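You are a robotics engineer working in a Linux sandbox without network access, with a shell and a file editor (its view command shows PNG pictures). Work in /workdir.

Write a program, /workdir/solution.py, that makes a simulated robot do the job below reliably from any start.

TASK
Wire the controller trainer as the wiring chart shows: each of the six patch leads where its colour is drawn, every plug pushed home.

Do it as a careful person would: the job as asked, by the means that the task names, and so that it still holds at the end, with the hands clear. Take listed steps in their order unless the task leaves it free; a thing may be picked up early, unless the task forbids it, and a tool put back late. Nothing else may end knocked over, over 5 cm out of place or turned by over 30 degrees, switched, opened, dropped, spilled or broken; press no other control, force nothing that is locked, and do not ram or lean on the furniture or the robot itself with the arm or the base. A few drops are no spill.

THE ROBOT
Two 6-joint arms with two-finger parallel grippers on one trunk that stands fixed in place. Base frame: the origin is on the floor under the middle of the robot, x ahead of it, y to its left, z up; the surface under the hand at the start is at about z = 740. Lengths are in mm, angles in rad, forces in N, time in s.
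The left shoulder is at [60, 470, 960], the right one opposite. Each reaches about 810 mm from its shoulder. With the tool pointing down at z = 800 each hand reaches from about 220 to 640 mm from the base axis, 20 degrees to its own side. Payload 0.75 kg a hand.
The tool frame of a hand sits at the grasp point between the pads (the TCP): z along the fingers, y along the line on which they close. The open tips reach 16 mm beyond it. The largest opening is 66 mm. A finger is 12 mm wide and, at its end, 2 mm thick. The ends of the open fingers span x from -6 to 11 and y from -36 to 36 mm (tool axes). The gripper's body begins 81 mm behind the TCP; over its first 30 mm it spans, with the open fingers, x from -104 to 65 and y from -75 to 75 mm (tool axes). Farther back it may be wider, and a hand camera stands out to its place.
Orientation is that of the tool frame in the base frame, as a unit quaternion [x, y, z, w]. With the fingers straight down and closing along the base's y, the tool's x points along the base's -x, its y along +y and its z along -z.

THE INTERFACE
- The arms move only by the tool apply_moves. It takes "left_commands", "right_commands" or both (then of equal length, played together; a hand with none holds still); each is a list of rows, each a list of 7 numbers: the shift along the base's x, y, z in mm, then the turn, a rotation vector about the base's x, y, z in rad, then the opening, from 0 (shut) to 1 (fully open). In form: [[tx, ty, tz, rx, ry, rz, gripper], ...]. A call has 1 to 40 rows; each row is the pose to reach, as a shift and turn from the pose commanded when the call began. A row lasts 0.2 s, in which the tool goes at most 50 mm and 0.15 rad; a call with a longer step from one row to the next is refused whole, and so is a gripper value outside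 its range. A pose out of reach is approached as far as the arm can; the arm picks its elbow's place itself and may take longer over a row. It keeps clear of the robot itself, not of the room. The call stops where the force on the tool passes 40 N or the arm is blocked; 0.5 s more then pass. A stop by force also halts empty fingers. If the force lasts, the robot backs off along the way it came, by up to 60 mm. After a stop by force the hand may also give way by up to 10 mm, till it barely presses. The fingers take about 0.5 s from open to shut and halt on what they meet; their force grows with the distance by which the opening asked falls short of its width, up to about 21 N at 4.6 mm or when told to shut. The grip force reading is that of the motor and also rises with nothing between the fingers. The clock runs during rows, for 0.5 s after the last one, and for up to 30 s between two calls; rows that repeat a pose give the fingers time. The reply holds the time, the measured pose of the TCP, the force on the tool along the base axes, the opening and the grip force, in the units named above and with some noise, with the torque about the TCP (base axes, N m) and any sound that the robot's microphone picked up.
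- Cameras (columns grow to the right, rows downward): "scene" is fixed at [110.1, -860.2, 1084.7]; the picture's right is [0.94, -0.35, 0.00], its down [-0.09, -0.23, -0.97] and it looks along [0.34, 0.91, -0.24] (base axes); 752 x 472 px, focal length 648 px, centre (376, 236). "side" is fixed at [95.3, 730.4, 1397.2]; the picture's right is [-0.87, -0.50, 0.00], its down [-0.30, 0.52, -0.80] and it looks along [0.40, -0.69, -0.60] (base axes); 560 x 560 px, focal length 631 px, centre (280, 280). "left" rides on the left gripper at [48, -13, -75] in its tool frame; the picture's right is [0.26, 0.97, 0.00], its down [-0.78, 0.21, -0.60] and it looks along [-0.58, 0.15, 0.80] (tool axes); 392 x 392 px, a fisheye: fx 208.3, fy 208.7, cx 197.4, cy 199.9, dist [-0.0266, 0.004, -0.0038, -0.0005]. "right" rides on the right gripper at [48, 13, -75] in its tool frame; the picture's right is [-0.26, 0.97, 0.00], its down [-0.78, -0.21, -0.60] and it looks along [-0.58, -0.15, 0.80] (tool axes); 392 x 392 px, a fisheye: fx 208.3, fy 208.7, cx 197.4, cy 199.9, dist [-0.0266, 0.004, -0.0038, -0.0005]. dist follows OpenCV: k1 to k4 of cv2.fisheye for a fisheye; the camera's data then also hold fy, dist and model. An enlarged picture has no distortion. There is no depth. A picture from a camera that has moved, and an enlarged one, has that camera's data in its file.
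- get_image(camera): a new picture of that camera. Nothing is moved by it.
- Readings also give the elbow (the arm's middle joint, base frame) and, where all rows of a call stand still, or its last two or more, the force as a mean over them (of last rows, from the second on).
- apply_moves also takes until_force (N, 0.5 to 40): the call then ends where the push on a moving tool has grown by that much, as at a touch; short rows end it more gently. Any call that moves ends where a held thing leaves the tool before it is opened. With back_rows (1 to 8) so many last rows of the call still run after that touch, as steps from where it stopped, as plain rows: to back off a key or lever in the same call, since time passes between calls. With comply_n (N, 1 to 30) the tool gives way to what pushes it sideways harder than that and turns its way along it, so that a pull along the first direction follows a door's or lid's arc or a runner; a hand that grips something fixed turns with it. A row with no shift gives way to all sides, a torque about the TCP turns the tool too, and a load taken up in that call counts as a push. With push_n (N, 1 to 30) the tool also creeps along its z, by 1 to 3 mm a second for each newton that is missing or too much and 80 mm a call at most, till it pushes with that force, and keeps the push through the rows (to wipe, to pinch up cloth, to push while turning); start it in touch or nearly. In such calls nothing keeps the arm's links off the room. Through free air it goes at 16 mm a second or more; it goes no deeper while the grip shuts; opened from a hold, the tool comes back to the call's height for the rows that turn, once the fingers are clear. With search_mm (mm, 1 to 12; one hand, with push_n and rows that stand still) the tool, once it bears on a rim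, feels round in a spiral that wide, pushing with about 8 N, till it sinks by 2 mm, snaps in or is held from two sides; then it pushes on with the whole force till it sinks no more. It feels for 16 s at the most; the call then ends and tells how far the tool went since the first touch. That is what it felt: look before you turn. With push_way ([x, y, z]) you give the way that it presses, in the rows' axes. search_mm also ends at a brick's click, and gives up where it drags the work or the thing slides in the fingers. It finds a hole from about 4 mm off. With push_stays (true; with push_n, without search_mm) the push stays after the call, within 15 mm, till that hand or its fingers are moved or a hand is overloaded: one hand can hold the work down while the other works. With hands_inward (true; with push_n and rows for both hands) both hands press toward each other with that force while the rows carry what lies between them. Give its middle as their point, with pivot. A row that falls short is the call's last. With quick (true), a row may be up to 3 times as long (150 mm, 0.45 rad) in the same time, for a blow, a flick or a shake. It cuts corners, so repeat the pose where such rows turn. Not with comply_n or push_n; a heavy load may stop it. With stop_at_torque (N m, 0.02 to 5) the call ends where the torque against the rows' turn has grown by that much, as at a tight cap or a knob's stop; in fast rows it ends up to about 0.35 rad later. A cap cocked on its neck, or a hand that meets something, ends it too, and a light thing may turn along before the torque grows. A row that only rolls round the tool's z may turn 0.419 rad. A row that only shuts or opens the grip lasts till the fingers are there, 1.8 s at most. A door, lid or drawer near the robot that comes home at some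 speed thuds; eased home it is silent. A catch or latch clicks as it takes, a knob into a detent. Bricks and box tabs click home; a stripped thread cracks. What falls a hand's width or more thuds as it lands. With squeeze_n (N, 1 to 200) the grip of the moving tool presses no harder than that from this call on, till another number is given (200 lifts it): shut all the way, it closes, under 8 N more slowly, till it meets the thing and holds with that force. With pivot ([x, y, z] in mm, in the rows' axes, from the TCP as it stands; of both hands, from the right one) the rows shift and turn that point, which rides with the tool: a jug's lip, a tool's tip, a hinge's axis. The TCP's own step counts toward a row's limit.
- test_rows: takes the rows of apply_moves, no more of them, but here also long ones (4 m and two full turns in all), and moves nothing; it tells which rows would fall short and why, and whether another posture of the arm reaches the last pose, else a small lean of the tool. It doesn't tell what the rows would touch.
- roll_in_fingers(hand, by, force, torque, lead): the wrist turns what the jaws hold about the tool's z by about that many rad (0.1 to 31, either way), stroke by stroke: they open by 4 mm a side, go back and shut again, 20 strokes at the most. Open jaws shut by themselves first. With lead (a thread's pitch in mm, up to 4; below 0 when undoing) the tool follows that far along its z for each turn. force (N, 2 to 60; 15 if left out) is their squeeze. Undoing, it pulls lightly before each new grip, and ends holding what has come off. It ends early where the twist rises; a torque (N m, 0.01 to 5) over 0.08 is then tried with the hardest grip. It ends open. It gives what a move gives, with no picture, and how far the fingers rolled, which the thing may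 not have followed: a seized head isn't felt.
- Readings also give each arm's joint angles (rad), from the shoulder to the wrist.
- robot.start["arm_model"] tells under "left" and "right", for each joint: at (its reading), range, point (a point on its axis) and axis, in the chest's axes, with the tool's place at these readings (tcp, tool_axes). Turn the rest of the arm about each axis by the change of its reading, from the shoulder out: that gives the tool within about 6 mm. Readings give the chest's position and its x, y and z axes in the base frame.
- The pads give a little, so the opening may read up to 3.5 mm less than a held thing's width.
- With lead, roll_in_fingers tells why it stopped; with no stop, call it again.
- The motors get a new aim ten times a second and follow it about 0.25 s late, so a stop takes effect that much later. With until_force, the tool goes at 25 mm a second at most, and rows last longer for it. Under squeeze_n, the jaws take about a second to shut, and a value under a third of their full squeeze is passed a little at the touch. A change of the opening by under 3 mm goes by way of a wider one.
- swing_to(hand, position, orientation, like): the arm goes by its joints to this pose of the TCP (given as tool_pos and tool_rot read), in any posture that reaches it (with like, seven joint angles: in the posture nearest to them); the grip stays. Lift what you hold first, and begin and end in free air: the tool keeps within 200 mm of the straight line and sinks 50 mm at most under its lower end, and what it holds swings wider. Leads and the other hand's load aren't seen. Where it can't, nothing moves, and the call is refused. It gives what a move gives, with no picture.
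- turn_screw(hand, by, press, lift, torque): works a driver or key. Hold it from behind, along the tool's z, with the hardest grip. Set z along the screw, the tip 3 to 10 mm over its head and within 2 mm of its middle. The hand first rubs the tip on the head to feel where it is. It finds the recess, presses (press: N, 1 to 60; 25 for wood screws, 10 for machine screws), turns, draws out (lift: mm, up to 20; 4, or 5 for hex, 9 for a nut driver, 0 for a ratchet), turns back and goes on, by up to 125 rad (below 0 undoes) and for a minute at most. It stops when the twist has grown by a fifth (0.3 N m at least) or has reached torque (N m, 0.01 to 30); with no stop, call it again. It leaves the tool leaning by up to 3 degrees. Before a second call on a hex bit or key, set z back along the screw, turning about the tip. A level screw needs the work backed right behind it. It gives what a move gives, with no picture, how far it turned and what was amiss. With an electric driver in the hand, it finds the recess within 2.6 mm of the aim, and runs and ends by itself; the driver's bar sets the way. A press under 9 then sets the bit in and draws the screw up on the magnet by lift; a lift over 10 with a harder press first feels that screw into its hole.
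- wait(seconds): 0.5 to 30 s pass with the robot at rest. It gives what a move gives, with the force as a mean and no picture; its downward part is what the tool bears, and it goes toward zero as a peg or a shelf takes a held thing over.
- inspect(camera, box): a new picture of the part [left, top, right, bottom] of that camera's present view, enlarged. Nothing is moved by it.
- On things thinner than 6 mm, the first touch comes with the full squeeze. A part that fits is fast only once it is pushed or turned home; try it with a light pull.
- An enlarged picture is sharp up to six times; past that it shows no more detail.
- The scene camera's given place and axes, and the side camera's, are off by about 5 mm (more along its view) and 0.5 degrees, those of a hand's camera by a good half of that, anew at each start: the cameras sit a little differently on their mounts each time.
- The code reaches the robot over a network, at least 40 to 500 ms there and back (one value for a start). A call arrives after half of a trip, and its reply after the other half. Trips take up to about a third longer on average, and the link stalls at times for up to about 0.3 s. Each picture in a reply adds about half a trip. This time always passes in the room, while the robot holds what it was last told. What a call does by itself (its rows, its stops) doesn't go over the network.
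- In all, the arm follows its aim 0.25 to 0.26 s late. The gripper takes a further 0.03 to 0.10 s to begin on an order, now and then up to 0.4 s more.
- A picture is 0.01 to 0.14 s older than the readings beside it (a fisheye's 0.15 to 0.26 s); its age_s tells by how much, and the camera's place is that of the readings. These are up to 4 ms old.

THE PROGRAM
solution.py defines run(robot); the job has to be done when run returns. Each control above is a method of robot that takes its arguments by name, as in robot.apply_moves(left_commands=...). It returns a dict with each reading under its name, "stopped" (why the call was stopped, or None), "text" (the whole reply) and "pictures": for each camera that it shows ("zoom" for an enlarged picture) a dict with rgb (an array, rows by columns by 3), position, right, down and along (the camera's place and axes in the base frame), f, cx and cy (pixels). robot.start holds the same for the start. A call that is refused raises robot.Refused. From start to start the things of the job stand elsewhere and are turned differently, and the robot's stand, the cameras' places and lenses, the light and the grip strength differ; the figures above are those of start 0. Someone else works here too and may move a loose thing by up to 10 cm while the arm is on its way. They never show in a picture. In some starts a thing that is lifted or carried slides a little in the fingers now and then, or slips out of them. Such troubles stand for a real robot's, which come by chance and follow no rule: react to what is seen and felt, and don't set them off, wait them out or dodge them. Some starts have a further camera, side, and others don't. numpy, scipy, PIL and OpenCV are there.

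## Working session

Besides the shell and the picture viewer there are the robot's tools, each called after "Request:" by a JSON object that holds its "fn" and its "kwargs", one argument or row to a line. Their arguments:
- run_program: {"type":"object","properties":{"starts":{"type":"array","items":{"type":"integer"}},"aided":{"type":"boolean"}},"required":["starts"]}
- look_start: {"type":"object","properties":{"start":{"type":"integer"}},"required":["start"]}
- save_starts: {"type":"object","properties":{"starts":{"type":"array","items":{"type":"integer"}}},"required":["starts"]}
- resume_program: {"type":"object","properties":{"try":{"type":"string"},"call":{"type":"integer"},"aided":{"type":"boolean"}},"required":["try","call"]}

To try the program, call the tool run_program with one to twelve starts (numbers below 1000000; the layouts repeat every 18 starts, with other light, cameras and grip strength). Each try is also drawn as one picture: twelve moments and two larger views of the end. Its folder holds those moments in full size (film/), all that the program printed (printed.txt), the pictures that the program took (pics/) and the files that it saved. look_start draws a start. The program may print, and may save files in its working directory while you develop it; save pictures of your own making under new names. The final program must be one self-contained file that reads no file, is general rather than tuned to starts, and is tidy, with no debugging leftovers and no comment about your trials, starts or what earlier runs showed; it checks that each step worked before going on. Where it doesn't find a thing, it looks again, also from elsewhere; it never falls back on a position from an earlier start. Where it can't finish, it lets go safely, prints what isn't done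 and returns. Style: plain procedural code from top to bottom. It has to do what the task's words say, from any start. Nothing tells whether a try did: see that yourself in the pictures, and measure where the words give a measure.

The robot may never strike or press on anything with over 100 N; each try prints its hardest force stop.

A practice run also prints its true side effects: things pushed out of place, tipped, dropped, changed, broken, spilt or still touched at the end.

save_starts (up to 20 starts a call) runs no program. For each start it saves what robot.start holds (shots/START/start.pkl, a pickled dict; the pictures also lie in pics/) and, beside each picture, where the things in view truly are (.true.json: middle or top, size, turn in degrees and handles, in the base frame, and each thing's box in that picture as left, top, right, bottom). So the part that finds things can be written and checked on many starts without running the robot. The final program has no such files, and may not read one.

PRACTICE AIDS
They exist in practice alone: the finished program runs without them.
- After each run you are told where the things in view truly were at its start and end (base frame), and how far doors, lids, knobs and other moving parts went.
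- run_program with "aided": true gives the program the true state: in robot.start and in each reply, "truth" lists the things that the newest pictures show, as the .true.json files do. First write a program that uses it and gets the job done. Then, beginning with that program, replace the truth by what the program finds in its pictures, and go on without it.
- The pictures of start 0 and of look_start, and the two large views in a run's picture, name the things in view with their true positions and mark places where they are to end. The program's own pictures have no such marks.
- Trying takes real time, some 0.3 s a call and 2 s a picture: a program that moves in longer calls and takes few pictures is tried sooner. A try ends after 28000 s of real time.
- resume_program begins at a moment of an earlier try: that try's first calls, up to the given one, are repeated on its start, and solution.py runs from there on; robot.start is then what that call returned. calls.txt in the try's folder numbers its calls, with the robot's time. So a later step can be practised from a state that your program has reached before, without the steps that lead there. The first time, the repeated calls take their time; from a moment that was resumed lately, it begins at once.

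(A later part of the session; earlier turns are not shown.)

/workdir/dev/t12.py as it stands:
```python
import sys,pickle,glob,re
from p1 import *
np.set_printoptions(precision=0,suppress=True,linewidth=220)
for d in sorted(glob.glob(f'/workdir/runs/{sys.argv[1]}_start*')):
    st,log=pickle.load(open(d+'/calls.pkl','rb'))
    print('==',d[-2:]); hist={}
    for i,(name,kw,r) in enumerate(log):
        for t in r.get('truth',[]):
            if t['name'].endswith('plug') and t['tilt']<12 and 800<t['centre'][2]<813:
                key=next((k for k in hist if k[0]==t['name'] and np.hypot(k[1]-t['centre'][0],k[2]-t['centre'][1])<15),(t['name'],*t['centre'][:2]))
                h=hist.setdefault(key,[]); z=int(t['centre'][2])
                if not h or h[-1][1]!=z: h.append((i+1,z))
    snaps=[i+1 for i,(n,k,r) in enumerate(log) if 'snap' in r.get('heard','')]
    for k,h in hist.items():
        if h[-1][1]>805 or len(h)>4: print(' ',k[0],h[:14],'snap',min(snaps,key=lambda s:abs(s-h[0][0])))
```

Request:
{"fn": "run_program", "kwargs": {
  "starts": [37,39,41,43,44,47,36,42,49,50,51,52],
  "aided": true
}}

```text
start 37: the program ran to its end; ended at 2431 s after 1128 calls; force stops 0; side effects: none; picture: runs/023_start37/film.png
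truly, at the start (base frame, mm): red patch lead middle [303.0, -269.0, 743.0]; red plug middle [400.0, -234.0, 746.0], turned -82.0 degrees; red plug middle [429.0, -273.0, 746.0], turned -85.0 degrees; blue patch lead middle [437.0, 350.0, 742.0]; blue plug middle [526.0, 373.0, 746.0], turned -67.0 degrees; blue plug middle [565.0, 343.0, 746.0], turned -67.0 degrees; black patch lead middle [379.0, -157.0, 742.0]; black plug middle [482.0, -168.0, 746.0], turned -109.0 degrees; black plug middle [491.0, -216.0, 746.0], turned -109.0 degrees; yellow patch lead middle [271.0, 228.0, 742.0]; yellow plug middle [375.0, 236.0, 746.0], turned -98.0 degrees; yellow plug middle [392.0, 190.0, 746.0], turned -98.0 degrees; green patch lead middle [307.0, 327.0, 742.0]; green plug middle [411.0, 332.0, 746.0], turned -100.0 degrees; green plug middle [427.0, 286.0, 746.0], turned -100.0 degrees; white patch lead middle [352.0, -321.0, 743.0]
truly, at the end (base frame, mm): red patch lead middle [297.0, -281.0, 743.0]; red plug middle [392.0, -277.0, 746.0], turned -109.0 degrees; red plug middle [422.0, -325.0, 746.0], turned -100.0 degrees; blue patch lead middle [437.0, 350.0, 742.0]; blue plug middle [526.0, 373.0, 746.0], turned -67.0 degrees; blue plug middle [565.0, 343.0, 746.0], turned -67.0 degrees; black patch lead middle [463.0, -93.0, 784.0]; black plug middle [456.0, -1.0, 805.0], turned -135.0 degrees; black plug middle [469.0, -148.0, 749.0], turned -89.0 degrees; yellow patch lead middle [429.0, -9.0, 873.0]; yellow plug middle [456.0, 41.0, 805.0], turned -2.0 degrees; yellow plug middle [364.0, 40.0, 805.0], turned -34.0 degrees; green patch lead middle [307.0, 327.0, 742.0]; green plug middle [411.0, 332.0, 746.0], turned -100.0 degrees; green plug middle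 [427.0, 286.0, 746.0], turned -100.0 degrees; white patch lead middle [350.0, -328.0, 743.0]
Not done: no red plug is surely home in socket 1; no red plug is surely home in socket 7; no blue plug is surely home in socket 2; no blue plug is surely home in socket 10; no black plug is surely home in socket 4; no black plug is surely home in socket 8; no white plug is surely home in socket 5; no white plug is surely home in socket 12; no green plug is surely home in socket 6; no green plug is surely home in socket 11
2 2429 94

start 39: the program ran to its end; ended at 2339 s after 1253 calls; force stops 0; side effects: none; picture: runs/023_start39/film.png
truly, at the start (base frame, mm): red patch lead middle [470.0, -289.0, 744.0]; red plug middle [558.0, -238.0, 746.0], turned -74.0 degrees; red plug middle [596.0, -267.0, 746.0], turned -76.0 degrees; blue patch lead middle [297.0, 342.0, 742.0]; blue plug middle [387.0, 395.0, 746.0], turned -72.0 degrees; blue plug middle [423.0, 361.0, 746.0], turned -72.0 degrees; black patch lead middle [302.0, -178.0, 742.0]; black plug middle [399.0, -144.0, 746.0], turned -83.0 degrees; black plug middle [428.0, -183.0, 746.0], turned -83.0 degrees; yellow patch lead middle [318.0, 214.0, 742.0]; yellow plug middle [416.0, 249.0, 746.0], turned -83.0 degrees; yellow plug middle [444.0, 210.0, 746.0], turned -83.0 degrees; green patch lead middle [416.0, 283.0, 742.0]; green plug middle [511.0, 325.0, 746.0], turned -78.0 degrees; green plug middle [543.0, 288.0, 746.0], turned -78.0 degrees; white patch lead middle [503.0, -335.0, 742.0]
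truly, at the end (base frame, mm): red patch lead middle [482.0, 189.0, 855.0]; red plug middle [420.0, 140.0, 805.0], turned -174.0 degrees; red plug middle [512.0, 138.0, 805.0], turned 20.0 degrees; blue patch lead middle [471.0, 28.0, 820.0]; blue plug middle [510.0, 96.0, 805.0], turned 1.0 degrees; blue plug middle [416.0, 14.0, 805.0], turned -42.0 degrees; black patch lead middle [490.0, 87.0, 850.0]; black plug middle [419.0, 98.0, 805.0], turned 113.0 degrees; black plug middle [508.0, 12.0, 805.0], turned -179.0 degrees; yellow patch lead middle [446.0, 3.0, 833.0]; yellow plug middle [417.0, 56.0, 805.0], turned 171.0 degrees; yellow plug middle [509.0, 54.0, 805.0], turned 16.0 degrees; green patch lead middle [481.0, -63.0, 834.0]; green plug middle [505.0, -72.0, 805.0], turned -178.0 degrees; green plug middle [415.0, -28.0, 805.0], turned -11.0 degrees; white patch lead middle [479.0, -63.0, 837.0]
All six leads are plugged in as the chart shows.
12 2338 83

start 41: the program ran to its end; ended at 1747 s after 894 calls; force stops 0; side effects: none; picture: runs/023_start41/film.png
truly, at the start (base frame, mm): red patch lead middle [389.0, -412.0, 742.0]; red plug middle [489.0, -384.0, 746.0], turned -87.0 degrees; red plug middle [515.0, -426.0, 746.0], turned -87.0 degrees; blue patch lead middle [445.0, 175.0, 742.0]; blue plug middle [521.0, 245.0, 746.0], turned -60.0 degrees; blue plug middle [564.0, 220.0, 746.0], turned -60.0 degrees; black patch lead middle [449.0, -356.0, 742.0]; black plug middle [548.0, -324.0, 746.0], turned -84.0 degrees; black plug middle [576.0, -364.0, 746.0], turned -84.0 degrees; yellow patch lead middle [353.0, 28.0, 743.0]; yellow plug middle [437.0, 90.0, 746.0], turned -66.0 degrees; yellow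 plug middle [476.0, 60.0, 746.0], turned -67.0 degrees; green patch lead middle [392.0, 67.0, 742.0]; green plug middle [456.0, 141.0, 746.0], turned -58.0 degrees; green plug middle [511.0, 124.0, 746.0], turned -56.0 degrees; white patch lead middle [454.0, -598.0, 742.0]
truly, at the end (base frame, mm): red patch lead middle [473.0, -29.0, 831.0]; red plug middle [446.0, -19.0, 805.0], turned 51.0 degrees; red plug middle [537.0, -36.0, 806.0], turned 25.0 degrees; blue patch lead middle [452.0, -74.0, 834.0]; blue plug middle [529.0, -77.0, 805.0], turned 19.0 degrees; blue plug middle [423.0, -143.0, 805.0], turned 131.0 degrees; black patch lead middle [483.0, -86.0, 830.0]; black plug middle [514.0, -160.0, 805.0], turned -177.0 degrees; black plug middle [438.0, -61.0, 805.0], turned 20.0 degrees; yellow patch lead middle [513.0, -147.0, 829.0]; yellow plug middle [521.0, -119.0, 805.0], turned 21.0 degrees; yellow plug middle [431.0, -102.0, 805.0], turned -86.0 degrees; green patch lead middle [474.0, -204.0, 880.0]; green plug middle [415.0, -185.0, 805.0], turned -136.0 degrees; green plug middle [499.0, -242.0, 805.0], turned -159.0 degrees; white patch lead middle [418.0, -207.0, 823.0]
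All six leads are plugged in as the chart shows.
12 1746 72

start 43: the program ran to its end; ended at 1934 s after 1070 calls; force stops 0; side effects: none; picture: runs/023_start43/film.png
truly, at the start (base frame, mm): red patch lead middle [274.0, -164.0, 742.0]; red plug middle [376.0, -182.0, 746.0], turned -113.0 degrees; red plug middle [381.0, -231.0, 746.0], turned -113.0 degrees; blue patch lead middle [396.0, 451.0, 742.0]; blue plug middle [498.0, 480.0, 746.0], turned -86.0 degrees; blue plug middle [519.0, 441.0, 746.0], turned -86.0 degrees; black patch lead middle [462.0, -150.0, 742.0]; black plug middle [555.0, -105.0, 746.0], turned -77.0 degrees; black plug middle [588.0, -142.0, 746.0], turned -77.0 degrees; yellow patch lead middle [362.0, 255.0, 742.0]; yellow plug middle [462.0, 284.0, 746.0], turned -87.0 degrees; yellow plug middle [488.0, 242.0, 746.0], turned -87.0 degrees; green patch lead middle [450.0, 379.0, 743.0]; green plug middle [547.0, 344.0, 746.0], turned -122.0 degrees; green plug middle [544.0, 294.0, 746.0], turned -123.0 degrees; white patch lead middle [431.0, -280.0, 742.0]
truly, at the end (base frame, mm): red patch lead middle [436.0, 154.0, 824.0]; red plug middle [405.0, 169.0, 805.0], turned 20.0 degrees; red plug middle [497.0, 181.0, 805.0], turned -12.0 degrees; blue patch lead middle [507.0, 62.0, 850.0]; blue plug middle [502.0, 139.0, 805.0], turned -2.0 degrees; blue plug middle [422.0, 44.0, 805.0], turned 11.0 degrees; black patch lead middle [427.0, 60.0, 826.0]; black plug middle [411.0, 128.0, 805.0], turned -38.0 degrees; black plug middle [513.0, 56.0, 805.0], turned 164.0 degrees; yellow patch lead middle [482.0, 43.0, 825.0]; yellow plug middle [507.0, 98.0, 805.0], turned 101.0 degrees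; yellow plug middle [416.0, 86.0, 805.0], turned -24.0 degrees; green patch lead middle [486.0, -1.0, 845.0]; green plug middle [427.0, 2.0, 805.0], turned 148.0 degrees; green plug middle [524.0, -27.0, 805.0], turned -14.0 degrees; white patch lead middle [460.0, 19.0, 817.0]
All six leads are plugged in as the chart shows.
12 1933 75

start 44: the program ran to its end; ended at 2307 s after 1286 calls; force stops 0; side effects: none; picture: runs/023_start44/film.png
truly, at the start (base frame, mm): red patch lead middle [442.0, -402.0, 744.0]; red plug middle [522.0, -337.0, 746.0], turned -62.0 degrees; red plug middle [565.0, -367.0, 746.0], turned -66.0 degrees; blue patch lead middle [348.0, 333.0, 742.0]; blue plug middle [451.0, 347.0, 746.0], turned -95.0 degrees; blue plug middle [471.0, 302.0, 746.0], turned -95.0 degrees; black patch lead middle [286.0, -350.0, 742.0]; black plug middle [360.0, -278.0, 746.0], turned -58.0 degrees; black plug middle [403.0, -302.0, 746.0], turned -58.0 degrees; yellow patch lead middle [341.0, 118.0, 742.0]; yellow plug middle [442.0, 142.0, 746.0], turned -89.0 degrees; yellow plug middle [466.0, 100.0, 746.0], turned -89.0 degrees; green patch lead middle [456.0, 192.0, 742.0]; green plug middle [548.0, 238.0, 746.0], turned -76.0 degrees; green plug middle [582.0, 202.0, 746.0], turned -76.0 degrees; white patch lead middle [464.0, -408.0, 743.0]
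truly, at the end (base frame, mm): red patch lead middle [476.0, 38.0, 824.0]; red plug middle [514.0, 40.0, 805.0], turned 147.0 degrees; red plug middle [421.0, 40.0, 805.0], turned -55.0 degrees; blue patch lead middle [419.0, -19.0, 840.0]; blue plug middle [513.0, -2.0, 805.0], turned 10.0 degrees; blue plug middle [422.0, -86.0, 805.0], turned 14.0 degrees; black patch lead middle [482.0, -56.0, 856.0]; black plug middle [422.0, -2.0, 805.0], turned 33.0 degrees; black plug middle [514.0, -86.0, 805.0], turned 169.0 degrees; yellow patch lead middle [510.0, -57.0, 835.0]; yellow plug middle [514.0, -44.0, 805.0], turned 64.0 degrees; yellow plug middle [422.0, -44.0, 805.0], turned 17.0 degrees; green patch lead middle [486.0, -98.0, 872.0]; green plug middle [422.0, -128.0, 805.0], turned 180.0 degrees; green plug middle [514.0, -170.0, 805.0], turned -174.0 degrees; white patch lead middle [451.0, -139.0, 818.0]
All six leads are plugged in as the chart shows.
12 2307 115

start 47: the program ran to its end; ended at 1862 s after 1045 calls; force stops 0; side effects: none; picture: runs/023_start47/film.png
truly, at the start (base frame, mm): red patch lead middle [523.0, -421.0, 742.0]; red plug middle [596.0, -352.0, 746.0], turned -54.0 degrees; red plug middle [641.0, -373.0, 746.0], turned -54.0 degrees; blue patch lead middle [413.0, 345.0, 743.0]; blue plug middle [517.0, 349.0, 746.0], turned -101.0 degrees; blue plug middle [533.0, 302.0, 746.0], turned -101.0 degrees; black patch lead middle [319.0, -280.0, 742.0]; black plug middle [421.0, -261.0, 746.0], turned -93.0 degrees; black plug middle [443.0, -306.0, 746.0], turned -93.0 degrees; yellow patch lead middle [319.0, 86.0, 742.0]; yellow plug middle [410.0, 136.0, 746.0], turned -74.0 degrees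; yellow plug middle [445.0, 101.0, 746.0], turned -74.0 degrees; green patch lead middle [491.0, 288.0, 742.0]; green plug middle [586.0, 247.0, 746.0], turned -126.0 degrees; green plug middle [580.0, 198.0, 746.0], turned -126.0 degrees; white patch lead middle [485.0, -508.0, 742.0]
truly, at the end (base frame, mm): red patch lead middle [512.0, 5.0, 818.0]; red plug middle [455.0, 9.0, 805.0], turned 134.0 degrees; red plug middle [547.0, 8.0, 805.0], turned 21.0 degrees; blue patch lead middle [464.0, -73.0, 837.0]; blue plug middle [546.0, -35.0, 805.0], turned 22.0 degrees; blue plug middle [453.0, -117.0, 805.0], turned 99.0 degrees; black patch lead middle [456.0, -104.0, 826.0]; black plug middle [454.0, -33.0, 805.0], turned -123.0 degrees; black plug middle [545.0, -118.0, 805.0], turned 171.0 degrees; yellow patch lead middle [511.0, -126.0, 827.0]; yellow plug middle [545.0, -77.0, 805.0], turned 36.0 degrees; yellow plug middle [454.0, -75.0, 805.0], turned 52.0 degrees; green patch lead middle [494.0, -151.0, 832.0]; green plug middle [452.0, -159.0, 805.0], turned -90.0 degrees; green plug middle [543.0, -203.0, 805.0], turned 175.0 degrees; white patch lead middle [457.0, -140.0, 833.0]
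All six leads are plugged in as the chart shows.
12 1862 81

start 36: the program ran to its end; ended at 2381 s after 1280 calls; force stops 0; side effects: patch green a on the floor; patch green b on the floor; picture: runs/023_start36/film.png
truly, at the start (base frame, mm): red patch lead middle [368.0, -323.0, 742.0]; red plug middle [447.0, -251.0, 746.0], turned -59.0 degrees; red plug middle [483.0, -278.0, 746.0], turned -62.0 degrees; blue patch lead middle [468.0, 337.0, 742.0]; blue plug middle [566.0, 371.0, 746.0], turned -84.0 degrees; blue plug middle [595.0, 330.0, 746.0], turned -84.0 degrees; black patch lead middle [422.0, -152.0, 742.0]; black plug middle [524.0, -172.0, 746.0], turned -116.0 degrees; black plug middle [527.0, -221.0, 746.0], turned -116.0 degrees; yellow patch lead middle [334.0, 186.0, 742.0]; yellow plug middle [427.0, 232.0, 746.0], turned -76.0 degrees; yellow plug middle [460.0, 196.0, 746.0], turned -76.0 degrees; green patch lead middle [411.0, 262.0, 742.0]; green plug middle [510.0, 279.0, 746.0], turned -86.0 degrees; green plug middle [537.0, 237.0, 746.0], turned -86.0 degrees; white patch lead middle [400.0, -366.0, 757.0]
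truly, at the end (base frame, mm): red patch lead middle [469.0, 137.0, 812.0]; red plug middle [415.0, 110.0, 805.0], turned -14.0 degrees; red plug middle [506.0, 121.0, 806.0], turned -5.0 degrees; blue patch lead middle [443.0, 65.0, 827.0]; blue plug middle [511.0, 79.0, 806.0], turned 6.0 degrees; blue plug middle [430.0, -15.0, 805.0], turned 59.0 degrees; black patch lead middle [484.0, 45.0, 853.0]; black plug middle [420.0, 68.0, 805.0], turned 119.0 degrees; black plug middle [521.0, -4.0, 806.0], turned 165.0 degrees; yellow patch lead middle [463.0, -18.0, 832.0]; yellow plug middle [425.0, 27.0, 805.0], turned -142.0 degrees; yellow plug middle [516.0, 37.0, 805.0], turned 77.0 degrees; green patch lead middle [205.0, -299.0, 3.0]; green plug middle [86.0, -323.0, 8.0], turned -64.0 degrees; green plug middle [125.0, -365.0, 6.0], turned -92.0 degrees; white patch lead middle [451.0, -73.0, 825.0]
Not done: no green plug is surely home in socket 6; no green plug is surely home in socket 11
10 2380 103

start 42: the program ran to its end; ended at 1711 s after 842 calls; force stops 0; side effects: none; picture: runs/023_start42/film.png
truly, at the start (base frame, mm): red patch lead middle [424.0, -261.0, 742.0]; red plug middle [527.0, -248.0, 746.0], turned -96.0 degrees; red plug middle [546.0, -293.0, 746.0], turned -96.0 degrees; blue patch lead middle [470.0, 450.0, 742.0]; blue plug middle [573.0, 438.0, 746.0], turned -110.0 degrees; blue plug middle [581.0, 389.0, 746.0], turned -110.0 degrees; black patch lead middle [274.0, -218.0, 742.0]; black plug middle [352.0, -150.0, 746.0], turned -62.0 degrees; black plug middle [394.0, -176.0, 746.0], turned -62.0 degrees; yellow patch lead middle [331.0, 182.0, 742.0]; yellow plug middle [416.0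, 242.0, 746.0], turned -68.0 degrees; yellow plug middle [454.0, 212.0, 746.0], turned -68.0 degrees; green patch lead middle [434.0, 354.0, 742.0]; green plug middle [531.0, 320.0, 746.0], turned -122.0 degrees; green plug middle [529.0, 271.0, 746.0], turned -122.0 degrees; white patch lead middle [411.0, -384.0, 742.0]
truly, at the end (base frame, mm): red patch lead middle [393.0, 143.0, 812.0]; red plug middle [346.0, 127.0, 805.0], turned 79.0 degrees; red plug middle [438.0, 136.0, 805.0], turned -30.0 degrees; blue patch lead middle [416.0, 19.0, 838.0]; blue plug middle [442.0, 94.0, 805.0], turned -19.0 degrees; blue plug middle [357.0, 2.0, 805.0], turned 83.0 degrees; black patch lead middle [407.0, 73.0, 835.0]; black plug middle [350.0, 86.0, 806.0], turned 60.0 degrees; black plug middle [449.0, 10.0, 805.0], turned 178.0 degrees; yellow patch lead middle [432.0, 12.0, 843.0]; yellow plug middle [445.0, 52.0, 805.0], turned -14.0 degrees; yellow plug middle [354.0, 44.0, 805.0], turned -27.0 degrees; green patch lead middle [436.0, -51.0, 826.0]; green plug middle [456.0, -74.0, 805.0], turned -165.0 degrees; green plug middle [361.0, -40.0, 805.0], turned 7.0 degrees; white patch lead middle [370.0, -15.0, 831.0]
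All six leads are plugged in as the chart shows.
12 1710 68

start 49: the program ran to its end; ended at 2213 s after 1285 calls; force stops 0; side effects: none; picture: runs/023_start49/film.png
truly, at the start (base frame, mm): red patch lead middle [338.0, -246.0, 742.0]; red plug middle [440.0, -233.0, 746.0], turned -95.0 degrees; red plug middle [460.0, -278.0, 746.0], turned -95.0 degrees; blue patch lead middle [320.0, 406.0, 742.0]; blue plug middle [423.0, 400.0, 746.0], turned -106.0 degrees; blue plug middle [434.0, 352.0, 746.0], turned -106.0 degrees; black patch lead middle [410.0, -198.0, 742.0]; black plug middle [502.0, -162.0, 746.0], turned -71.0 degrees; black plug middle [538.0, -195.0, 746.0], turned -71.0 degrees; yellow patch lead middle [460.0, 198.0, 742.0]; yellow plug middle [555.0, 237.0, 746.0], turned -78.0 degrees; yellow plug middle [588.0, 196.0, 746.0], turned -89.0 degrees; green patch lead middle [518.0, 270.0, 742.0]; green plug middle [614.0, 308.0, 746.0], turned -80.0 degrees; green plug middle [644.0, 269.0, 746.0], turned -81.0 degrees; white patch lead middle [408.0, -349.0, 742.0]
truly, at the end (base frame, mm): red patch lead middle [461.0, 110.0, 829.0]; red plug middle [433.0, 122.0, 805.0], turned 33.0 degrees; red plug middle [525.0, 132.0, 805.0], turned 7.0 degrees; blue patch lead middle [493.0, 8.0, 841.0]; blue plug middle [529.0, 90.0, 805.0], turned 14.0 degrees; blue plug middle [446.0, -3.0, 805.0], turned 4.0 degrees; black patch lead middle [476.0, 11.0, 846.0]; black plug middle [437.0, 81.0, 805.0], turned 170.0 degrees; black plug middle [537.0, 6.0, 805.0], turned 159.0 degrees; yellow patch lead middle [510.0, -1.0, 819.0]; yellow plug middle [533.0, 48.0, 805.0], turned 23.0 degrees; yellow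 plug middle [442.0, 39.0, 805.0], turned -40.0 degrees; green patch lead middle [504.0, -94.0, 831.0]; green plug middle [546.0, -77.0, 805.0], turned 161.0 degrees; green plug middle [450.0, -45.0, 805.0], turned -81.0 degrees; white patch lead middle [470.0, -27.0, 829.0]
All six leads are plugged in as the chart shows.
12 2212 77

start 50: the program ran to its end; ended at 2144 s after 1140 calls; force stops 0; side effects: none; picture: runs/023_start50/film.png
truly, at the start (base frame, mm): red patch lead middle [491.0, -372.0, 744.0]; red plug middle [565.0, -301.0, 746.0], turned -61.0 degrees; red plug middle [607.0, -327.0, 746.0], turned -61.0 degrees; blue patch lead middle [278.0, 325.0, 742.0]; blue plug middle [378.0, 352.0, 746.0], turned -88.0 degrees; blue plug middle [404.0, 309.0, 746.0], turned -88.0 degrees; black patch lead middle [364.0, -353.0, 742.0]; black plug middle [457.0, -308.0, 746.0], turned -77.0 degrees; black plug middle [490.0, -344.0, 746.0], turned -77.0 degrees; yellow patch lead middle [415.0, 82.0, 742.0]; yellow plug middle [509.0, 125.0, 746.0], turned -78.0 degrees; yellow plug middle [541.0, 88.0, 746.0], turned -78.0 degrees; green patch lead middle [454.0, 166.0, 742.0]; green plug middle [526.0, 241.0, 746.0], turned -57.0 degrees; green plug middle [570.0, 218.0, 746.0], turned -57.0 degrees; white patch lead middle [267.0, -480.0, 742.0]
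truly, at the end (base frame, mm): red patch lead middle [454.0, 45.0, 840.0]; red plug middle [487.0, 15.0, 805.0], turned 168.0 degrees; red plug middle [394.0, 14.0, 805.0], turned -150.0 degrees; blue patch lead middle [462.0, -80.0, 897.0]; blue plug middle [487.0, -27.0, 805.0], turned 12.0 degrees; blue plug middle [396.0, -112.0, 805.0], turned 20.0 degrees; black patch lead middle [435.0, -112.0, 825.0]; black plug middle [395.0, -28.0, 805.0], turned 81.0 degrees; black plug middle [488.0, -111.0, 805.0], turned -160.0 degrees; yellow patch lead middle [447.0, -111.0, 885.0]; yellow plug middle [488.0, -69.0, 805.0], turned 14.0 degrees; yellow plug middle [396.0, -70.0, 805.0], turned -24.0 degrees; green patch lead middle [462.0, -196.0, 819.0]; green plug middle [490.0, -195.0, 805.0], turned -160.0 degrees; green plug middle [396.0, -154.0, 807.0], turned -53.0 degrees; white patch lead middle [406.0, -146.0, 822.0]
All six leads are plugged in as the chart shows.
12 2144 88

start 51: the program ran to its end; ended at 1963 s after 1023 calls; force stops 0; side effects: none; picture: runs/023_start51/film.png
truly, at the start (base frame, mm): red patch lead middle [362.0, -274.0, 742.0]; red plug middle [462.0, -248.0, 746.0], turned -89.0 degrees; red plug middle [487.0, -291.0, 746.0], turned -89.0 degrees; blue patch lead middle [487.0, 447.0, 742.0]; blue plug middle [589.0, 424.0, 746.0], turned -115.0 degrees; blue plug middle [592.0, 375.0, 746.0], turned -115.0 degrees; black patch lead middle [381.0, -150.0, 742.0]; black plug middle [484.0, -160.0, 746.0], turned -109.0 degrees; black plug middle [493.0, -209.0, 746.0], turned -109.0 degrees; yellow patch lead middle [461.0, 196.0, 742.0]; yellow plug middle [565.0, 201.0, 746.0], turned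 -100.0 degrees; yellow plug middle [581.0, 154.0, 746.0], turned -100.0 degrees; green patch lead middle [293.0, 219.0, 742.0]; green plug middle [360.0, 297.0, 746.0], turned -54.0 degrees; green plug middle [405.0, 276.0, 746.0], turned -54.0 degrees; white patch lead middle [393.0, -401.0, 742.0]
truly, at the end (base frame, mm): red patch lead middle [473.0, 120.0, 829.0]; red plug middle [472.0, 122.0, 806.0], turned -14.0 degrees; red plug middle [381.0, 133.0, 805.0], turned -68.0 degrees; blue patch lead middle [452.0, 8.0, 858.0]; blue plug middle [467.0, 80.0, 805.0], turned -12.0 degrees; blue plug middle [366.0, 8.0, 805.0], turned 1.0 degrees; black patch lead middle [405.0, -2.0, 834.0]; black plug middle [457.0, -3.0, 805.0], turned -139.0 degrees; black plug middle [376.0, 92.0, 805.0], turned -89.0 degrees; yellow patch lead middle [433.0, 44.0, 823.0]; yellow plug middle [462.0, 39.0, 805.0], turned 87.0 degrees; yellow plug middle [371.0, 50.0, 805.0], turned -65.0 degrees; green patch lead middle [424.0, -84.0, 817.0]; green plug middle [447.0, -86.0, 805.0], turned -161.0 degrees; green plug middle [360.0, -34.0, 805.0], turned -51.0 degrees; white patch lead middle [369.0, -32.0, 822.0]
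All six leads are plugged in as the chart shows.
12 1962 85

start 52: the program ran to its end; ended at 2384 s after 1120 calls; force stops 1, the hardest at 40 N; side effects: trainer was pushed out of place; picture: runs/023_start52/film.png
truly, at the start (base frame, mm): red patch lead middle [495.0, -239.0, 742.0]; red plug middle [582.0, -185.0, 746.0], turned -71.0 degrees; red plug middle [619.0, -217.0, 746.0], turned -71.0 degrees; blue patch lead middle [511.0, 306.0, 747.0]; blue plug middle [574.0, 386.0, 746.0], turned -54.0 degrees; blue plug middle [619.0, 366.0, 746.0], turned -54.0 degrees; black patch lead middle [382.0, -132.0, 742.0]; black plug middle [487.0, -134.0, 746.0], turned -106.0 degrees; black plug middle [498.0, -182.0, 746.0], turned -106.0 degrees; yellow patch lead middle [345.0, 194.0, 742.0]; yellow plug middle [438.0, 240.0, 746.0], turned -76.0 degrees; yellow plug middle [471.0, 204.0, 746.0], turned -76.0 degrees; green patch lead middle [402.0, 338.0, 742.0]; green plug middle [505.0, 333.0, 746.0], turned -106.0 degrees; green plug middle [516.0, 285.0, 746.0], turned -106.0 degrees; white patch lead middle [448.0, -416.0, 742.0]
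truly, at the end (base frame, mm): red patch lead middle [495.0, -233.0, 743.0]; red plug middle [587.0, -183.0, 746.0], turned -73.0 degrees; red plug middle [619.0, -217.0, 746.0], turned -71.0 degrees; blue patch lead middle [313.0, 404.0, 905.0]; blue plug middle [389.0, 391.0, 806.0], turned -180.0 degrees; blue plug middle [267.0, 362.0, 807.0], turned -112.0 degrees; black patch lead middle [328.0, 403.0, 890.0]; black plug middle [308.0, 436.0, 805.0], turned -165.0 degrees; black plug middle [348.0, 318.0, 805.0], turned 148.0 degrees; yellow patch lead middle [317.0, 325.0, 827.0]; yellow plug middle [368.0, 354.0, 805.0], turned 67.0 degrees; yellow plug middle [288.0, 399.0, 805.0], turned -56.0 degrees; green patch lead middle [445.0, 450.0, 742.0]; green plug middle [496.0, 360.0, 746.0], turned -151.0 degrees; green plug middle [491.0, 337.0, 746.0], turned -163.0 degrees; white patch lead middle [417.0, -138.0, 744.0]
Not done: no red plug is surely home in socket 1; no red plug is surely home in socket 7; no white plug is surely home in socket 5; no white plug is surely home in socket 12; no green plug is surely home in socket 6; no green plug is surely home in socket 11; the finished wiring could not be checked by eye
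6 2382 108
```

```bash
cd /workdir/dev; cat brief.py; for s in 37 52 36; do echo "== $s"; python brief.py 023_start$s | cut -c1-260 | head -70; done
```

```text
import re,sys,glob
for f in sorted(glob.glob(f'/workdir/runs/{sys.argv[1]}/log.txt')):
    print('==',f.split('/')[-2]); cur=[]; t0=0
    for l in open(f):
        m=re.match(r'\[(\d+) (\d+)s(?: #(\d+))?\] (\w+|=====)(.*)',l)
        if not m: cur.append(l.strip()[:100]); continue
        n,t,k,w,rest=m.groups(); rest=re.sub(r'\s+',' ',rest).replace('[ ','[').strip()
        if w=='plan':
            x=rest.split('}')[1].split(); cur.append(f"P{rest.split()[1]}(c{x[0]} s{x[1]} {x[2][0]})")
        elif w=='move':
            v=re.findall(r'-?\d+\.?\d*',rest); cur.append('M'+(f"{rest[0]}{float(v[0]):.0f}>{float(v[4]):.0f},{float(v[5]):.0f}@{float(v[7]):.0f}" if v else '-'))
        elif w=='confirm':
            x=rest.split(); p=float(rest.split('pitch ')[1].split()[0]); cur.append(('x'+k if float(x[1])<=.65 else 'c'+(f'{p:.0f}' if abs(p)>8 else '')))
        elif w=='tracked':
            v=list(map(float,re.findall(r'-?\d+\.?\d*',rest)))
            if abs(v[0])+abs(v[1])>4 or v[-1]<.39 or v[-2]<3: cur.append(f'T({v[0]:.0f},{v[1]:.0f},{v[5]:.0f}deg,{v[-2]},{v[-1]})')
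        elif w=='peck': cur.append('k'+rest.split()[0])
        elif w=='grip': cur.append('G'+rest.split()[0])
        elif w=='down':
            v=list(map(float,re.findall(r'-?\d+\.?\d*',rest)))
            if sum(a*a for a in v[:3])>16: cur.append(f'DOWN{v[:3]}'.replace(' ',''))
        elif w=='push': cur.append('SNAP' if 'snap' in rest else 'z'+re.findall(r'-?\d+\.?\d*',rest)[3].split('.')[0])
        elif w=='STOPPED' and 'sank' not in rest and 'felt' not in rest and 'search' not in rest: cur.append('!'+n+rest.split('): ')[-1][:22].replace(' ','_'))
        elif w=='laid' and float(rest.split()[0])<9: cur.append('LAID-EMPTY')
        elif w in('lost','none','regrasp','shifted','doubt','Traceback','sweep','unplug','tug'): cur.append(w+rest[:25])
        elif w=='=====':
            s=' '.join(cur); s=re.sub(r'(x\d+)( x\d+)+( x\d+)',lambda m:m.group(1)+'..'+m.group(3).strip(),s)
            print(f' {n} +{int(t)-t0}s {rest}: {s}'[:230]); cur=[]; t0=int(t)
        if 'joint path' in rest: cur.append('JP')
    if cur: print('  ',' '.join(cur)[:600])
== 37
== 023_start37
 55 +204s surveyed: 
 94 +85s yellow 0 1: c c P2(c0.4 s-56 l) c c G10.9 kSNAP
 111 +43s yellow 1 1: c P8(c4.5 s0 l) Ml115>442,229@-20 c c DOWN[4.3,1.2,6.8] lost19.1
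 133 +51s yellow 2 1: c P8(c4.4 s0 l) Ml90>404,228@-20 c c G11.7
 168 +74s yellow 3 2: c P8(c0.9 s0 l) c c G11.2 kSNAP
 357 +347s black 0 2: c c P3(c0.9 s-78 r) c c G11.1 kSNAP sweep[-18.1 -0.3 7.4] [-1.5, - sweep[-18.2 -0.2 1.2] [-1.6, 0 sweep[-0.8 0.3 0.2] [-1.2, -1. sweep[12.8 -0.5 1.2] [-1.0, -1 sweep[6.9 0.9 -0. ] [2.3, 1.3, kmiss kmiss kmiss
 412 +108s black 1 3: c c P3(c1.3 s-52 r) c c G11.1 sweep[-18.3 0.4 8.2] [-1.4, -1 sweep[-18.6 -0.3 1.5] [-0.7, - sweep[0.2 0. 0.8] [-1.2, -1.1, sweep[12.5 -0.5 0.7] [0.9, 0.3 sweep[6.6 1.8 -0.5] [1.9, 2.1, kSNAP
 476 +136s black 2 2: x111..x124 unplug3 1.0 Mr51>484,-215@0
 539 +124s black 3 3: c c9 P3(c2.2 s-22 r) c9 c9 G11.5 sweep[-20. 0.6 4.8] [-2.2, -1. sweep[-17.1 0.5 3.6] [-3.1, -1 sweep[-0.5 0.5 -0.6] [0.0, -0. sweep[13. 0.7 1.3] [-2.6, -1.4 sweep[6.3 -0.2 -0.6] [1.6, 1.9 kmiss kSNAP
 603 +144s black 4 2: x148..x158 unplug3 0.4 Mr51>485,-215@0
 687 +155s black 5 3: c c P3(c0.4 s-45 r) c c G11.2 sweep[-18.5 0.1 7.7] [-1.8, -2 sweep[-18.2 -0.4 1.5] [-1.4, - sweep[-0.5 0.5 1.8] [-1.6, -2. sweep[12.7 -0.6 0.6] [-0.7, -0 sweep[6.3 0.8 -1.1] [2.3, 2.6, kmiss kmiss kmiss kmiss
 754 +148s black 6 2: x191..x202 unplug3 0.7 Mr51>485,-215@0
 809 +112s black 7 3: c c P3(c0.3 s-26 r) c c G11.1 sweep[-18. 0.1 7. ] [-0.1, 0.1 sweep[-17.7 -0.2 2.5] [0.1, -0 sweep[0.1 -0.2 0.5] [1.3, 0.7, sweep[11.4 1.2 0.3] [-1.9, -1. sweep[7.7 0.3 -0.6] [3.5, 1.5, kSNAP
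 875 +149s black 8 2: x223..x236 unplug3 0.7 Mr51>484,-215@0
 970 +178s black 9 3: c c P3(c2.2 s-19 r) c c G11.8 sweep[-18.1 -0.4 6.6] [-0.2, - sweep[-17.4 1.1 2.1] [1.1, -0. sweep[-2.1 -0.2 0.5] [-2.9, -2 sweep[14.2 -0.1 1.6] [-0.6, 0. sweep[4.7 0.9 -3. ] [2.0, 2.5, kmiss kmiss kmiss kmiss
 1001 +73s black 10 3: x269 c P7(c3.7 s0 r) Mr50>444,-191@100 c c G11.7
 1022 +42s black 11 3: x273 c P7(c3.5 s0 r) c c G13.8 lost13.8
 1044 +53s black 12 3: c P7(c5.9 s0 r) Mr65>485,-191@80 c c G12.0
 1110 +151s black 13 2: x281..x291 unplug3 1.3 !1105the_held_thing_left_th
== 52
== 023_start52
 55 +192s surveyed: 
 96 +78s yellow 0 1: c c P2(c0.9 s-90 l) c c G10.9 kSNAP
 116 +43s yellow 1 1: c20 P8(c7.6 s0 l) Ml90>398,242@-20 x13 x14 G10.9
 153 +69s yellow 2 2: c P8(c2.3 s0 l) x16 c G10.9 kSNAP
 194 +82s black 0 3: c c P3(c1.5 s-99 r) c c G10.9 kSNAP
 216 +53s black 1 3: c P7(c7.7 s0 r) Mr90>394,-178@20 x38 x39 G11.5
 253 +69s black 2 4: c P7(c2.5 s0 r) c c G10.9 kSNAP
 278 +66s blue 0 4: c c P1(c0.2 s56 l) Ml50>358,292@40 c c G10.9
 323 +75s blue 1 5: x55 c c P1(c0.2 s-13 l) c c G10.9 kSNAP
 346 +52s blue 2 5: c P9(c5.7 s0 l) Ml90>398,292@20 c c G11.8
 367 +41s blue 3 5: c P9(cinf s0 N) Ml90>318,268@60 c c G11.5
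 405 +68s blue 4 6: c P9(c2.2 s0 l) c c G10.9 kSNAP
 496 +154s white 0 6: c x85..x118 !472the_force_on_the_tool_ x119..x122 Mr90>474,-179@80 c c G10.9
 564 +140s white 1 6: T(-21,8,-5deg,0.0,0.23) T(108,-195,12deg,0.4,0.11) T(-91,146,-2deg,0.0,0.4) c x129..x135 c P4(c0.2 s-60 r) c c G10.9 Mr51>354,-228@-40
 616 +111s white 2 6: T(-14,-4,-6deg,0.3,0.12) T(108,-200,8deg,0.4,0.13) T(-91,148,-2deg,0.0,0.37) c x154 c P4(c0.7 s-123 r) c c G10.9 Mr51>394,-204@20
 668 +113s white 3 6: T(-40,2,-5deg,0.0,0.17) T(103,-127,-3deg,0.8,0.24) T(-91,146,-2deg,0.0,0.4) c12 x173 c P4(c0.7 s-122 r) c c G11.2 Mr51>314,-228@-60
 720 +114s white 4 6: T(-40,2,-5deg,0.0,0.18) T(100,-87,6deg,0.8,0.15) T(-96,71,0deg,0.0,0.27) c x192 c P4(c0.7 s-125 r) c c G10.9 Mr51>394,-154@20
 771 +115s white 5 6: T(-40,2,-5deg,0.0,0.17) T(101,-125,-5deg,0.6,0.17) T(-91,146,-2deg,0.0,0.4) c c P4(c0.7 s-128 r) c c G10.9 Mr51>394,-179@20
 823 +115s white 6 6: T(-40,2,-5deg,0.0,0.17) T(103,-127,-3deg,0.7,0.18) T(-91,144,-2deg,0.0,0.39) c x229 c P4(c0.8 s-125 r) c c G10.9 Mr51>434,-229@-20
 874 +110s white 7 6: T(-40,2,-5deg,0.0,0.19) T(103,-128,-3deg,0.7,0.18) T(-91,144,-2deg,0.0,0.36) c x248 x249 P4(c0.2 s-117 r) x250 x251 G11.5 Mr51>354,-228@-40
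 926 +111s white 8 6: T(-29,-76,-5deg,0.0,0.22) T(108,-166,6deg,0.5,0.07) T(-97,149,0deg,0.0,0.35) c x267 c P4(c0.7 s-108 r) c c G10.9 Mr51>274,-168@-80
 979 +111s white 9 6: T(7,-13,-6deg,0.4,0.32) T(-96,77,-0deg,0.0,0.22) T(-91,146,-2deg,0.0,0.39) c x286 x287 c P4(c1.5 s-111 r) c c G10.9 Mr51>314,-203@-60
 1032 +114s white 10 6: T(14,-41,-9deg,0.6,0.14) T(-77,61,1deg,0.3,0.14) T(-91,146,-2deg,0.0,0.39) c x306 c P4(c0.9 s-110 r) c c G10.9 Mr56>394,-204@0
 1086 +116s white 11 6: T(-30,24,-3deg,0.3,0.13) T(102,-126,-4deg,0.8,0.2) T(-91,146,-2deg,0.0,0.41) c x325 x326 c P4(c0.2 s-110 r) c c G10.9 Mr51>474,-229@0
   T(-29,-76,-5deg,0.0,0.23) T(-96,69,-0deg,0.0,0.24) T(-91,148,-2deg,0.0,0.41) T(-30,-113,-5deg,0.2,0.2) T(-97,147,-0deg,0.0,0.36) T(-91,154,-2deg,0.0,0.26) T(-16,52,-5deg,0.0,0.24) T(-98,69,-0deg,0.0,0.26) T(-93,146,-2deg,0.0,0.42) T(-30,123,-5deg,0.1,0.14) 
== 36
== 023_start36
 61 +212s surveyed: 
 105 +77s yellow 0 1: c c P2(c1.7 s-14 l) c c G11.2 kSNAP
 126 +39s yellow 1 1: c P8(c3.4 s0 l) Ml90>325,41@80 c c G11.2
 165 +66s yellow 2 2: c P8(c1.9 s0 r) c c G11.2 kSNAP
 203 +65s black 0 3: c c P3(c1.6 s-78 r) c c G11.2 kSNAP
 225 +46s black 1 3: c20 P7(c4.4 s0 r) Mr90>338,-120@-80 c25 c27 G11.2
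 263 +68s black 2 4: c P7(c3.8 s0 l) c c G11.5 kSNAP
 286 +52s blue 0 4: c c P1(c1.1 s17 l) Ml90>334,162@-100 c c G11.2
 324 +59s blue 1 5: c c P1(c0.7 s-30 l) c c G11.2 kSNAP
 344 +39s blue 2 5: c P9(c6.0 s0 l) Ml90>334,162@-100 c c G11.2
 380 +59s blue 3 6: c P9(c1.9 s0 l) c c G11.2 kSNAP
 408 +60s white 0 6: c x81 c P4(c0.7 s79 r) Mr90>405,-177@0 c c G11.2
 451 +69s white 1 7: c x86..x88 c P4(c0.3 s-27 r) c c G11.2 kSNAP
 471 +34s white 2 7: x99 x100 c P11(c5.8 s0 r) Mr90>339,-118@100 x102 c DOWN[-1.9,6.8,15.2] lost19.4
 493 +43s white 3 7: c P11(c5.8 s0 r) Mr90>339,-118@100 c c DOWN[-3.5,2.3,3.9] G10.1 !488the_held_thing_left_th lost0.0
 515 +50s white 4 7: c P11(cinf s0 N) Mr115>338,-117@100 c c G11.2
 590 +109s white 5 8: c P11(c1.9 s0 r) c c G11.5 kSNAP sweep[-17.8 0.9 7.3] [-2.0, -0 sweep[-18.7 -2.4 4.1] [0.3, 0. sweep[-0.8 1.8 -0.7] [-3.7, -2 sweep[13.7 -0. 0.5] [0.8, 0.7, sweep[5.2 0.6 -0.4] [2.0, 0.6, kSNAP
 615 +52s red 0 8: c c Mr90>308,1@80 c c G11.2
 640 +58s red 1 8: c c Ml90>527,256@0 c x144 G11.2
 695 +98s red 2 9: c c P0(c2.1 s-45 l) c c G11.2 kSNAP
 715 +44s red 3 9: c11 P6(c6.2 s0 l) Ml65>530,230@-100 c15 c16 DOWN[-0.9,1.8,4.4] G0.0 lost0.0
 738 +52s red 4 9: c P6(c5.0 s0 l) Ml90>331,203@-100 c12 c G11.5
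 937 +264s red 5 10: c P6(c0.4 s0 l) c c G11.2 kSNAP sweep[-18.1 -1. 6.6] [0.9, 0.6 sweep[-18.3 0.2 2.5] [-1.6, 0. sweep[-0.5 -1.7 0.4] [-2.9, 0. sweep[11.3 0.9 0.4] [1.1, 0.0, sweep[7.7 0.2 1.7] [3.0, -2.4, kSNAP sweep[3. 17.4 7.
 956 +34s red 6 10: unplug0 0.5
 1012 +133s red 7 8: doubt0 0.0 unplug6 0.7 Ml51>528,255@0
 1090 +116s red 8 9: x234 c x236 c P0(c0.3 s-84 l) c c G11.2 sweep[-18. -0. 8.3] [-0.7, 1.2 sweep[-18.1 -0.6 1.2] [-0.5, 0 sweep[-0.5 -0.4 1.4] [-1.1, 0. sweep[12.8 1.6 1.9] [1.6, -0.4 sweep[7. -1.1 -1.1] [1.6, -1.2 kmiss kmiss kS
 1136 +68s red 9 10: c P6(c2.8 s0 l) c c G11.2 sweep[17.4 0.4 7.4] [-1.3, 0.3 sweep[17.8 1.1 3.3] [-0.1, 0.8 sweep[1.5 -0.5 1. ] [-1.3, -0. sweep[-12.5 0.2 1. ] [1.6, -1. sweep[-6.6 -1.2 0.3] [1.0, -0. kSNAP
 1167 +59s green 0 10: c c Ml50>342,-158@-60 c c G11.2
 1203 +84s green 1 10: c x281 c Mr90>490,-245@60 c c G11.5
 1237 +72s green 2 10: 
 1269 +72s green 3 10: T(-1,-4,2deg,4.7,0.66)
```

```bash
cd /workdir/runs; for s in 36 37 39 41 42 43 44 47 49 50 51 52; do echo -n "$s: "; grep standing 023_start$s/log.txt | awk '{printf "%s%s:%s/%s ", substr($6,1,3),$5,$7,$9}'; echo; done; cd ../dev; python t12.py 023
```

```text
36: yel2:0.25/0.31 yel8:0.5/0.01 bla3:0.5/1.01 bla7:0.0/0.01 blu1:1.0/1.01 blu9:0.5/0.01 whi4:0.5/None whi11:3.0/None whi11:1.0/None red0:2.75/0.01 red6:3.5/2.71 red6:3.25/3.01 red6:3.75/3.01 red6:3.5/2.3099999999999996 red6:-0.75/0.01 red0:4.25/10.709999999999999 red0:1.0/1.01 red6:-0.75/0.01 
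37: yel2:0.0/0.01 yel8:0.25/0.01 bla3:1.5/1.01 bla3:0.0/0.01 bla3:0.25/0.31 bla3:0.0/0.01 bla3:0.25/0.01 bla3:0.0/0.01 
39: yel2:0.0/0.01 yel8:0.5/0.01 bla3:-0.25/0.01 bla7:1.0/0.71 blu1:0.25/0.01 blu9:0.25/0.01 whi4:0.5/None whi11:1.75/None whi11:0.75/None red0:0.75/0.71 red6:0.5/0.01 gre5:0.75/0.01 gre10:0.75/0.71 
41: yel2:0.75/0.71 yel8:0.5/0.01 bla3:0.0/0.01 bla7:0.25/0.01 blu1:0.0/0.31 blu9:0.25/0.01 whi4:0.5/None whi11:0.75/None red0:1.25/1.01 red6:0.25/0.01 gre5:0.5/0.01 gre10:0.25/0.01 
42: yel2:0.0/0.01 yel8:0.0/0.01 bla3:-0.75/0.01 bla7:-0.75/1.31 blu1:0.0/0.01 blu9:0.0/0.01 whi4:0.75/None whi11:-0.5/None red0:0.25/0.01 red6:0.5/0.01 gre5:-0.25/0.01 gre10:0.0/0.01 
43: yel2:0.0/0.01 yel8:0.75/0.71 bla3:-0.75/0.01 bla7:-0.75/0.01 blu1:0.0/0.01 blu9:0.0/0.01 whi4:1.5/None whi4:0.5/None whi11:0.75/None red0:2.75/3.01 red0:0.0/0.01 red6:0.25/0.01 gre5:0.25/0.01 gre10:0.25/0.01 
44: yel2:0.25/0.01 yel8:0.0/0.01 bla3:0.0/0.01 bla7:0.25/0.01 blu1:0.0/0.01 blu9:0.0/0.01 whi4:0.25/None whi11:1.75/None whi11:-0.5/None red0:1.0/0.71 red6:1.75/0.01 red6:4.75/5.01 red6:0.25/0.01 gre5:-0.25/0.01 gre10:0.75/0.71 
47: yel2:0.25/0.01 yel8:0.75/0.01 bla3:0.0/0.01 bla7:0.25/0.01 blu1:0.0/0.01 blu9:0.25/0.01 whi4:3.75/None whi4:1.25/None whi11:1.25/None red0:0.0/0.01 red6:0.25/0.01 gre5:0.25/0.31 gre10:1.0/0.71 
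49: yel2:0.0/0.01 yel8:0.0/0.01 bla3:0.0/0.01 bla7:0.0/0.01 blu1:0.0/0.01 blu9:3.0/2.71 blu9:0.75/0.71 whi4:3.0/None whi4:0.5/None whi11:0.75/None red0:-0.75/0.01 red6:0.0/0.01 gre5:0.25/0.01 gre10:2.75/0.01 gre10:0.25/0.01 
50: yel2:0.25/0.31 yel8:0.25/0.01 bla3:0.0/0.31 bla7:0.5/0.71 blu1:0.0/0.01 blu9:0.0/0.01 whi4:0.75/None whi11:1.0/None red0:0.0/0.01 red6:0.75/0.71 gre5:1.25/0.01 gre10:3.0/2.3099999999999996 gre10:2.0/2.3099999999999996 gre10:0.0/2.01 
51: yel2:0.0/0.01 yel8:0.25/0.01 bla3:-0.25/0.01 bla3:-0.75/0.01 bla7:0.0/0.01 blu1:0.0/0.01 blu9:0.0/0.01 whi4:0.75/None whi11:1.25/None red0:1.0/1.01 red6:1.0/0.71 gre5:0.5/0.01 gre10:2.0/2.3099999999999996 gre10:0.0/0.01 
52: yel2:0.0/0.01 yel8:0.0/0.01 bla3:0.25/0.01 bla7:0.25/0.01 blu1:0.0/0.01 blu9:0.0/0.01 
== 36
  black plug [(194, 811), (195, 810), (196, 806)] snap 196
  blue plug [(317, 806)] snap 317
  red plug [(674, 809), (675, 805), (681, 806), (682, 807), (684, 808), (685, 809), (686, 811), (687, 812), (1081, 811), (1083, 806)] snap 675
  red plug [(768, 809), (769, 807), (770, 806), (771, 807), (775, 808), (776, 809), (778, 810), (779, 812), (809, 809), (810, 807), (811, 806), (812, 808), (818, 809), (819, 810)] snap 770
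== 37
  black plug [(202, 812), (203, 811), (204, 809), (205, 806), (206, 805), (207, 806), (211, 807), (212, 808), (213, 809), (214, 810), (215, 812), (403, 811), (405, 805), (463, 808)] snap 205
== 39
== 41
  blue plug [(407, 809), (408, 804), (409, 805), (469, 804), (651, 805), (653, 804), (654, 805)] snap 408
  red plug [(664, 811), (665, 809), (666, 806)] snap 666
== 42
  black plug [(290, 806)] snap 290
== 43
  black plug [(273, 812), (275, 807), (276, 805), (363, 804), (502, 805), (506, 804), (507, 805)] snap 276
  red plug [(775, 811), (776, 810), (777, 807), (778, 806), (779, 808), (783, 809), (784, 811), (815, 809), (816, 807), (817, 804), (818, 805)] snap 778
== 44
  red plug [(975, 811), (977, 805), (984, 806), (986, 807), (988, 808), (991, 809), (992, 810), (1010, 811), (1011, 812), (1051, 811), (1053, 806), (1054, 805)] snap 977
== 47
  blue plug [(411, 812), (413, 808), (414, 805), (479, 804), (533, 805)] snap 414
== 49
  blue plug [(518, 810), (520, 807), (522, 806), (524, 807), (528, 811), (529, 812), (575, 809), (576, 808), (577, 805)] snap 523
  green plug [(1131, 811), (1133, 805), (1138, 806), (1139, 807), (1141, 808), (1144, 809), (1145, 811), (1267, 809), (1268, 805)] snap 1133
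== 50
  green plug [(1018, 811), (1020, 809), (1021, 807), (1022, 806), (1024, 807), (1027, 809), (1029, 810), (1059, 809), (1060, 807), (1061, 805), (1062, 806), (1063, 807), (1067, 808), (1070, 810)] snap 1022
== 51
  black plug [(168, 811), (170, 805), (245, 806), (247, 807), (248, 808), (249, 809), (250, 811), (251, 812), (293, 811), (295, 805)] snap 170
  red plug [(750, 812), (751, 811), (752, 806)] snap 752
  green plug [(962, 812), (964, 809), (965, 807), (967, 805), (968, 807), (972, 808), (974, 810), (975, 812), (1004, 810), (1005, 805)] snap 967
== 52
  blue plug [(472, 806)] snap 398
  blue plug [(472, 806)] snap 398
  blue plug [(473, 806)] snap 398
  blue plug [(473, 806)] snap 398
  blue plug [(489, 806)] snap 398
  blue plug [(489, 807)] snap 398
```

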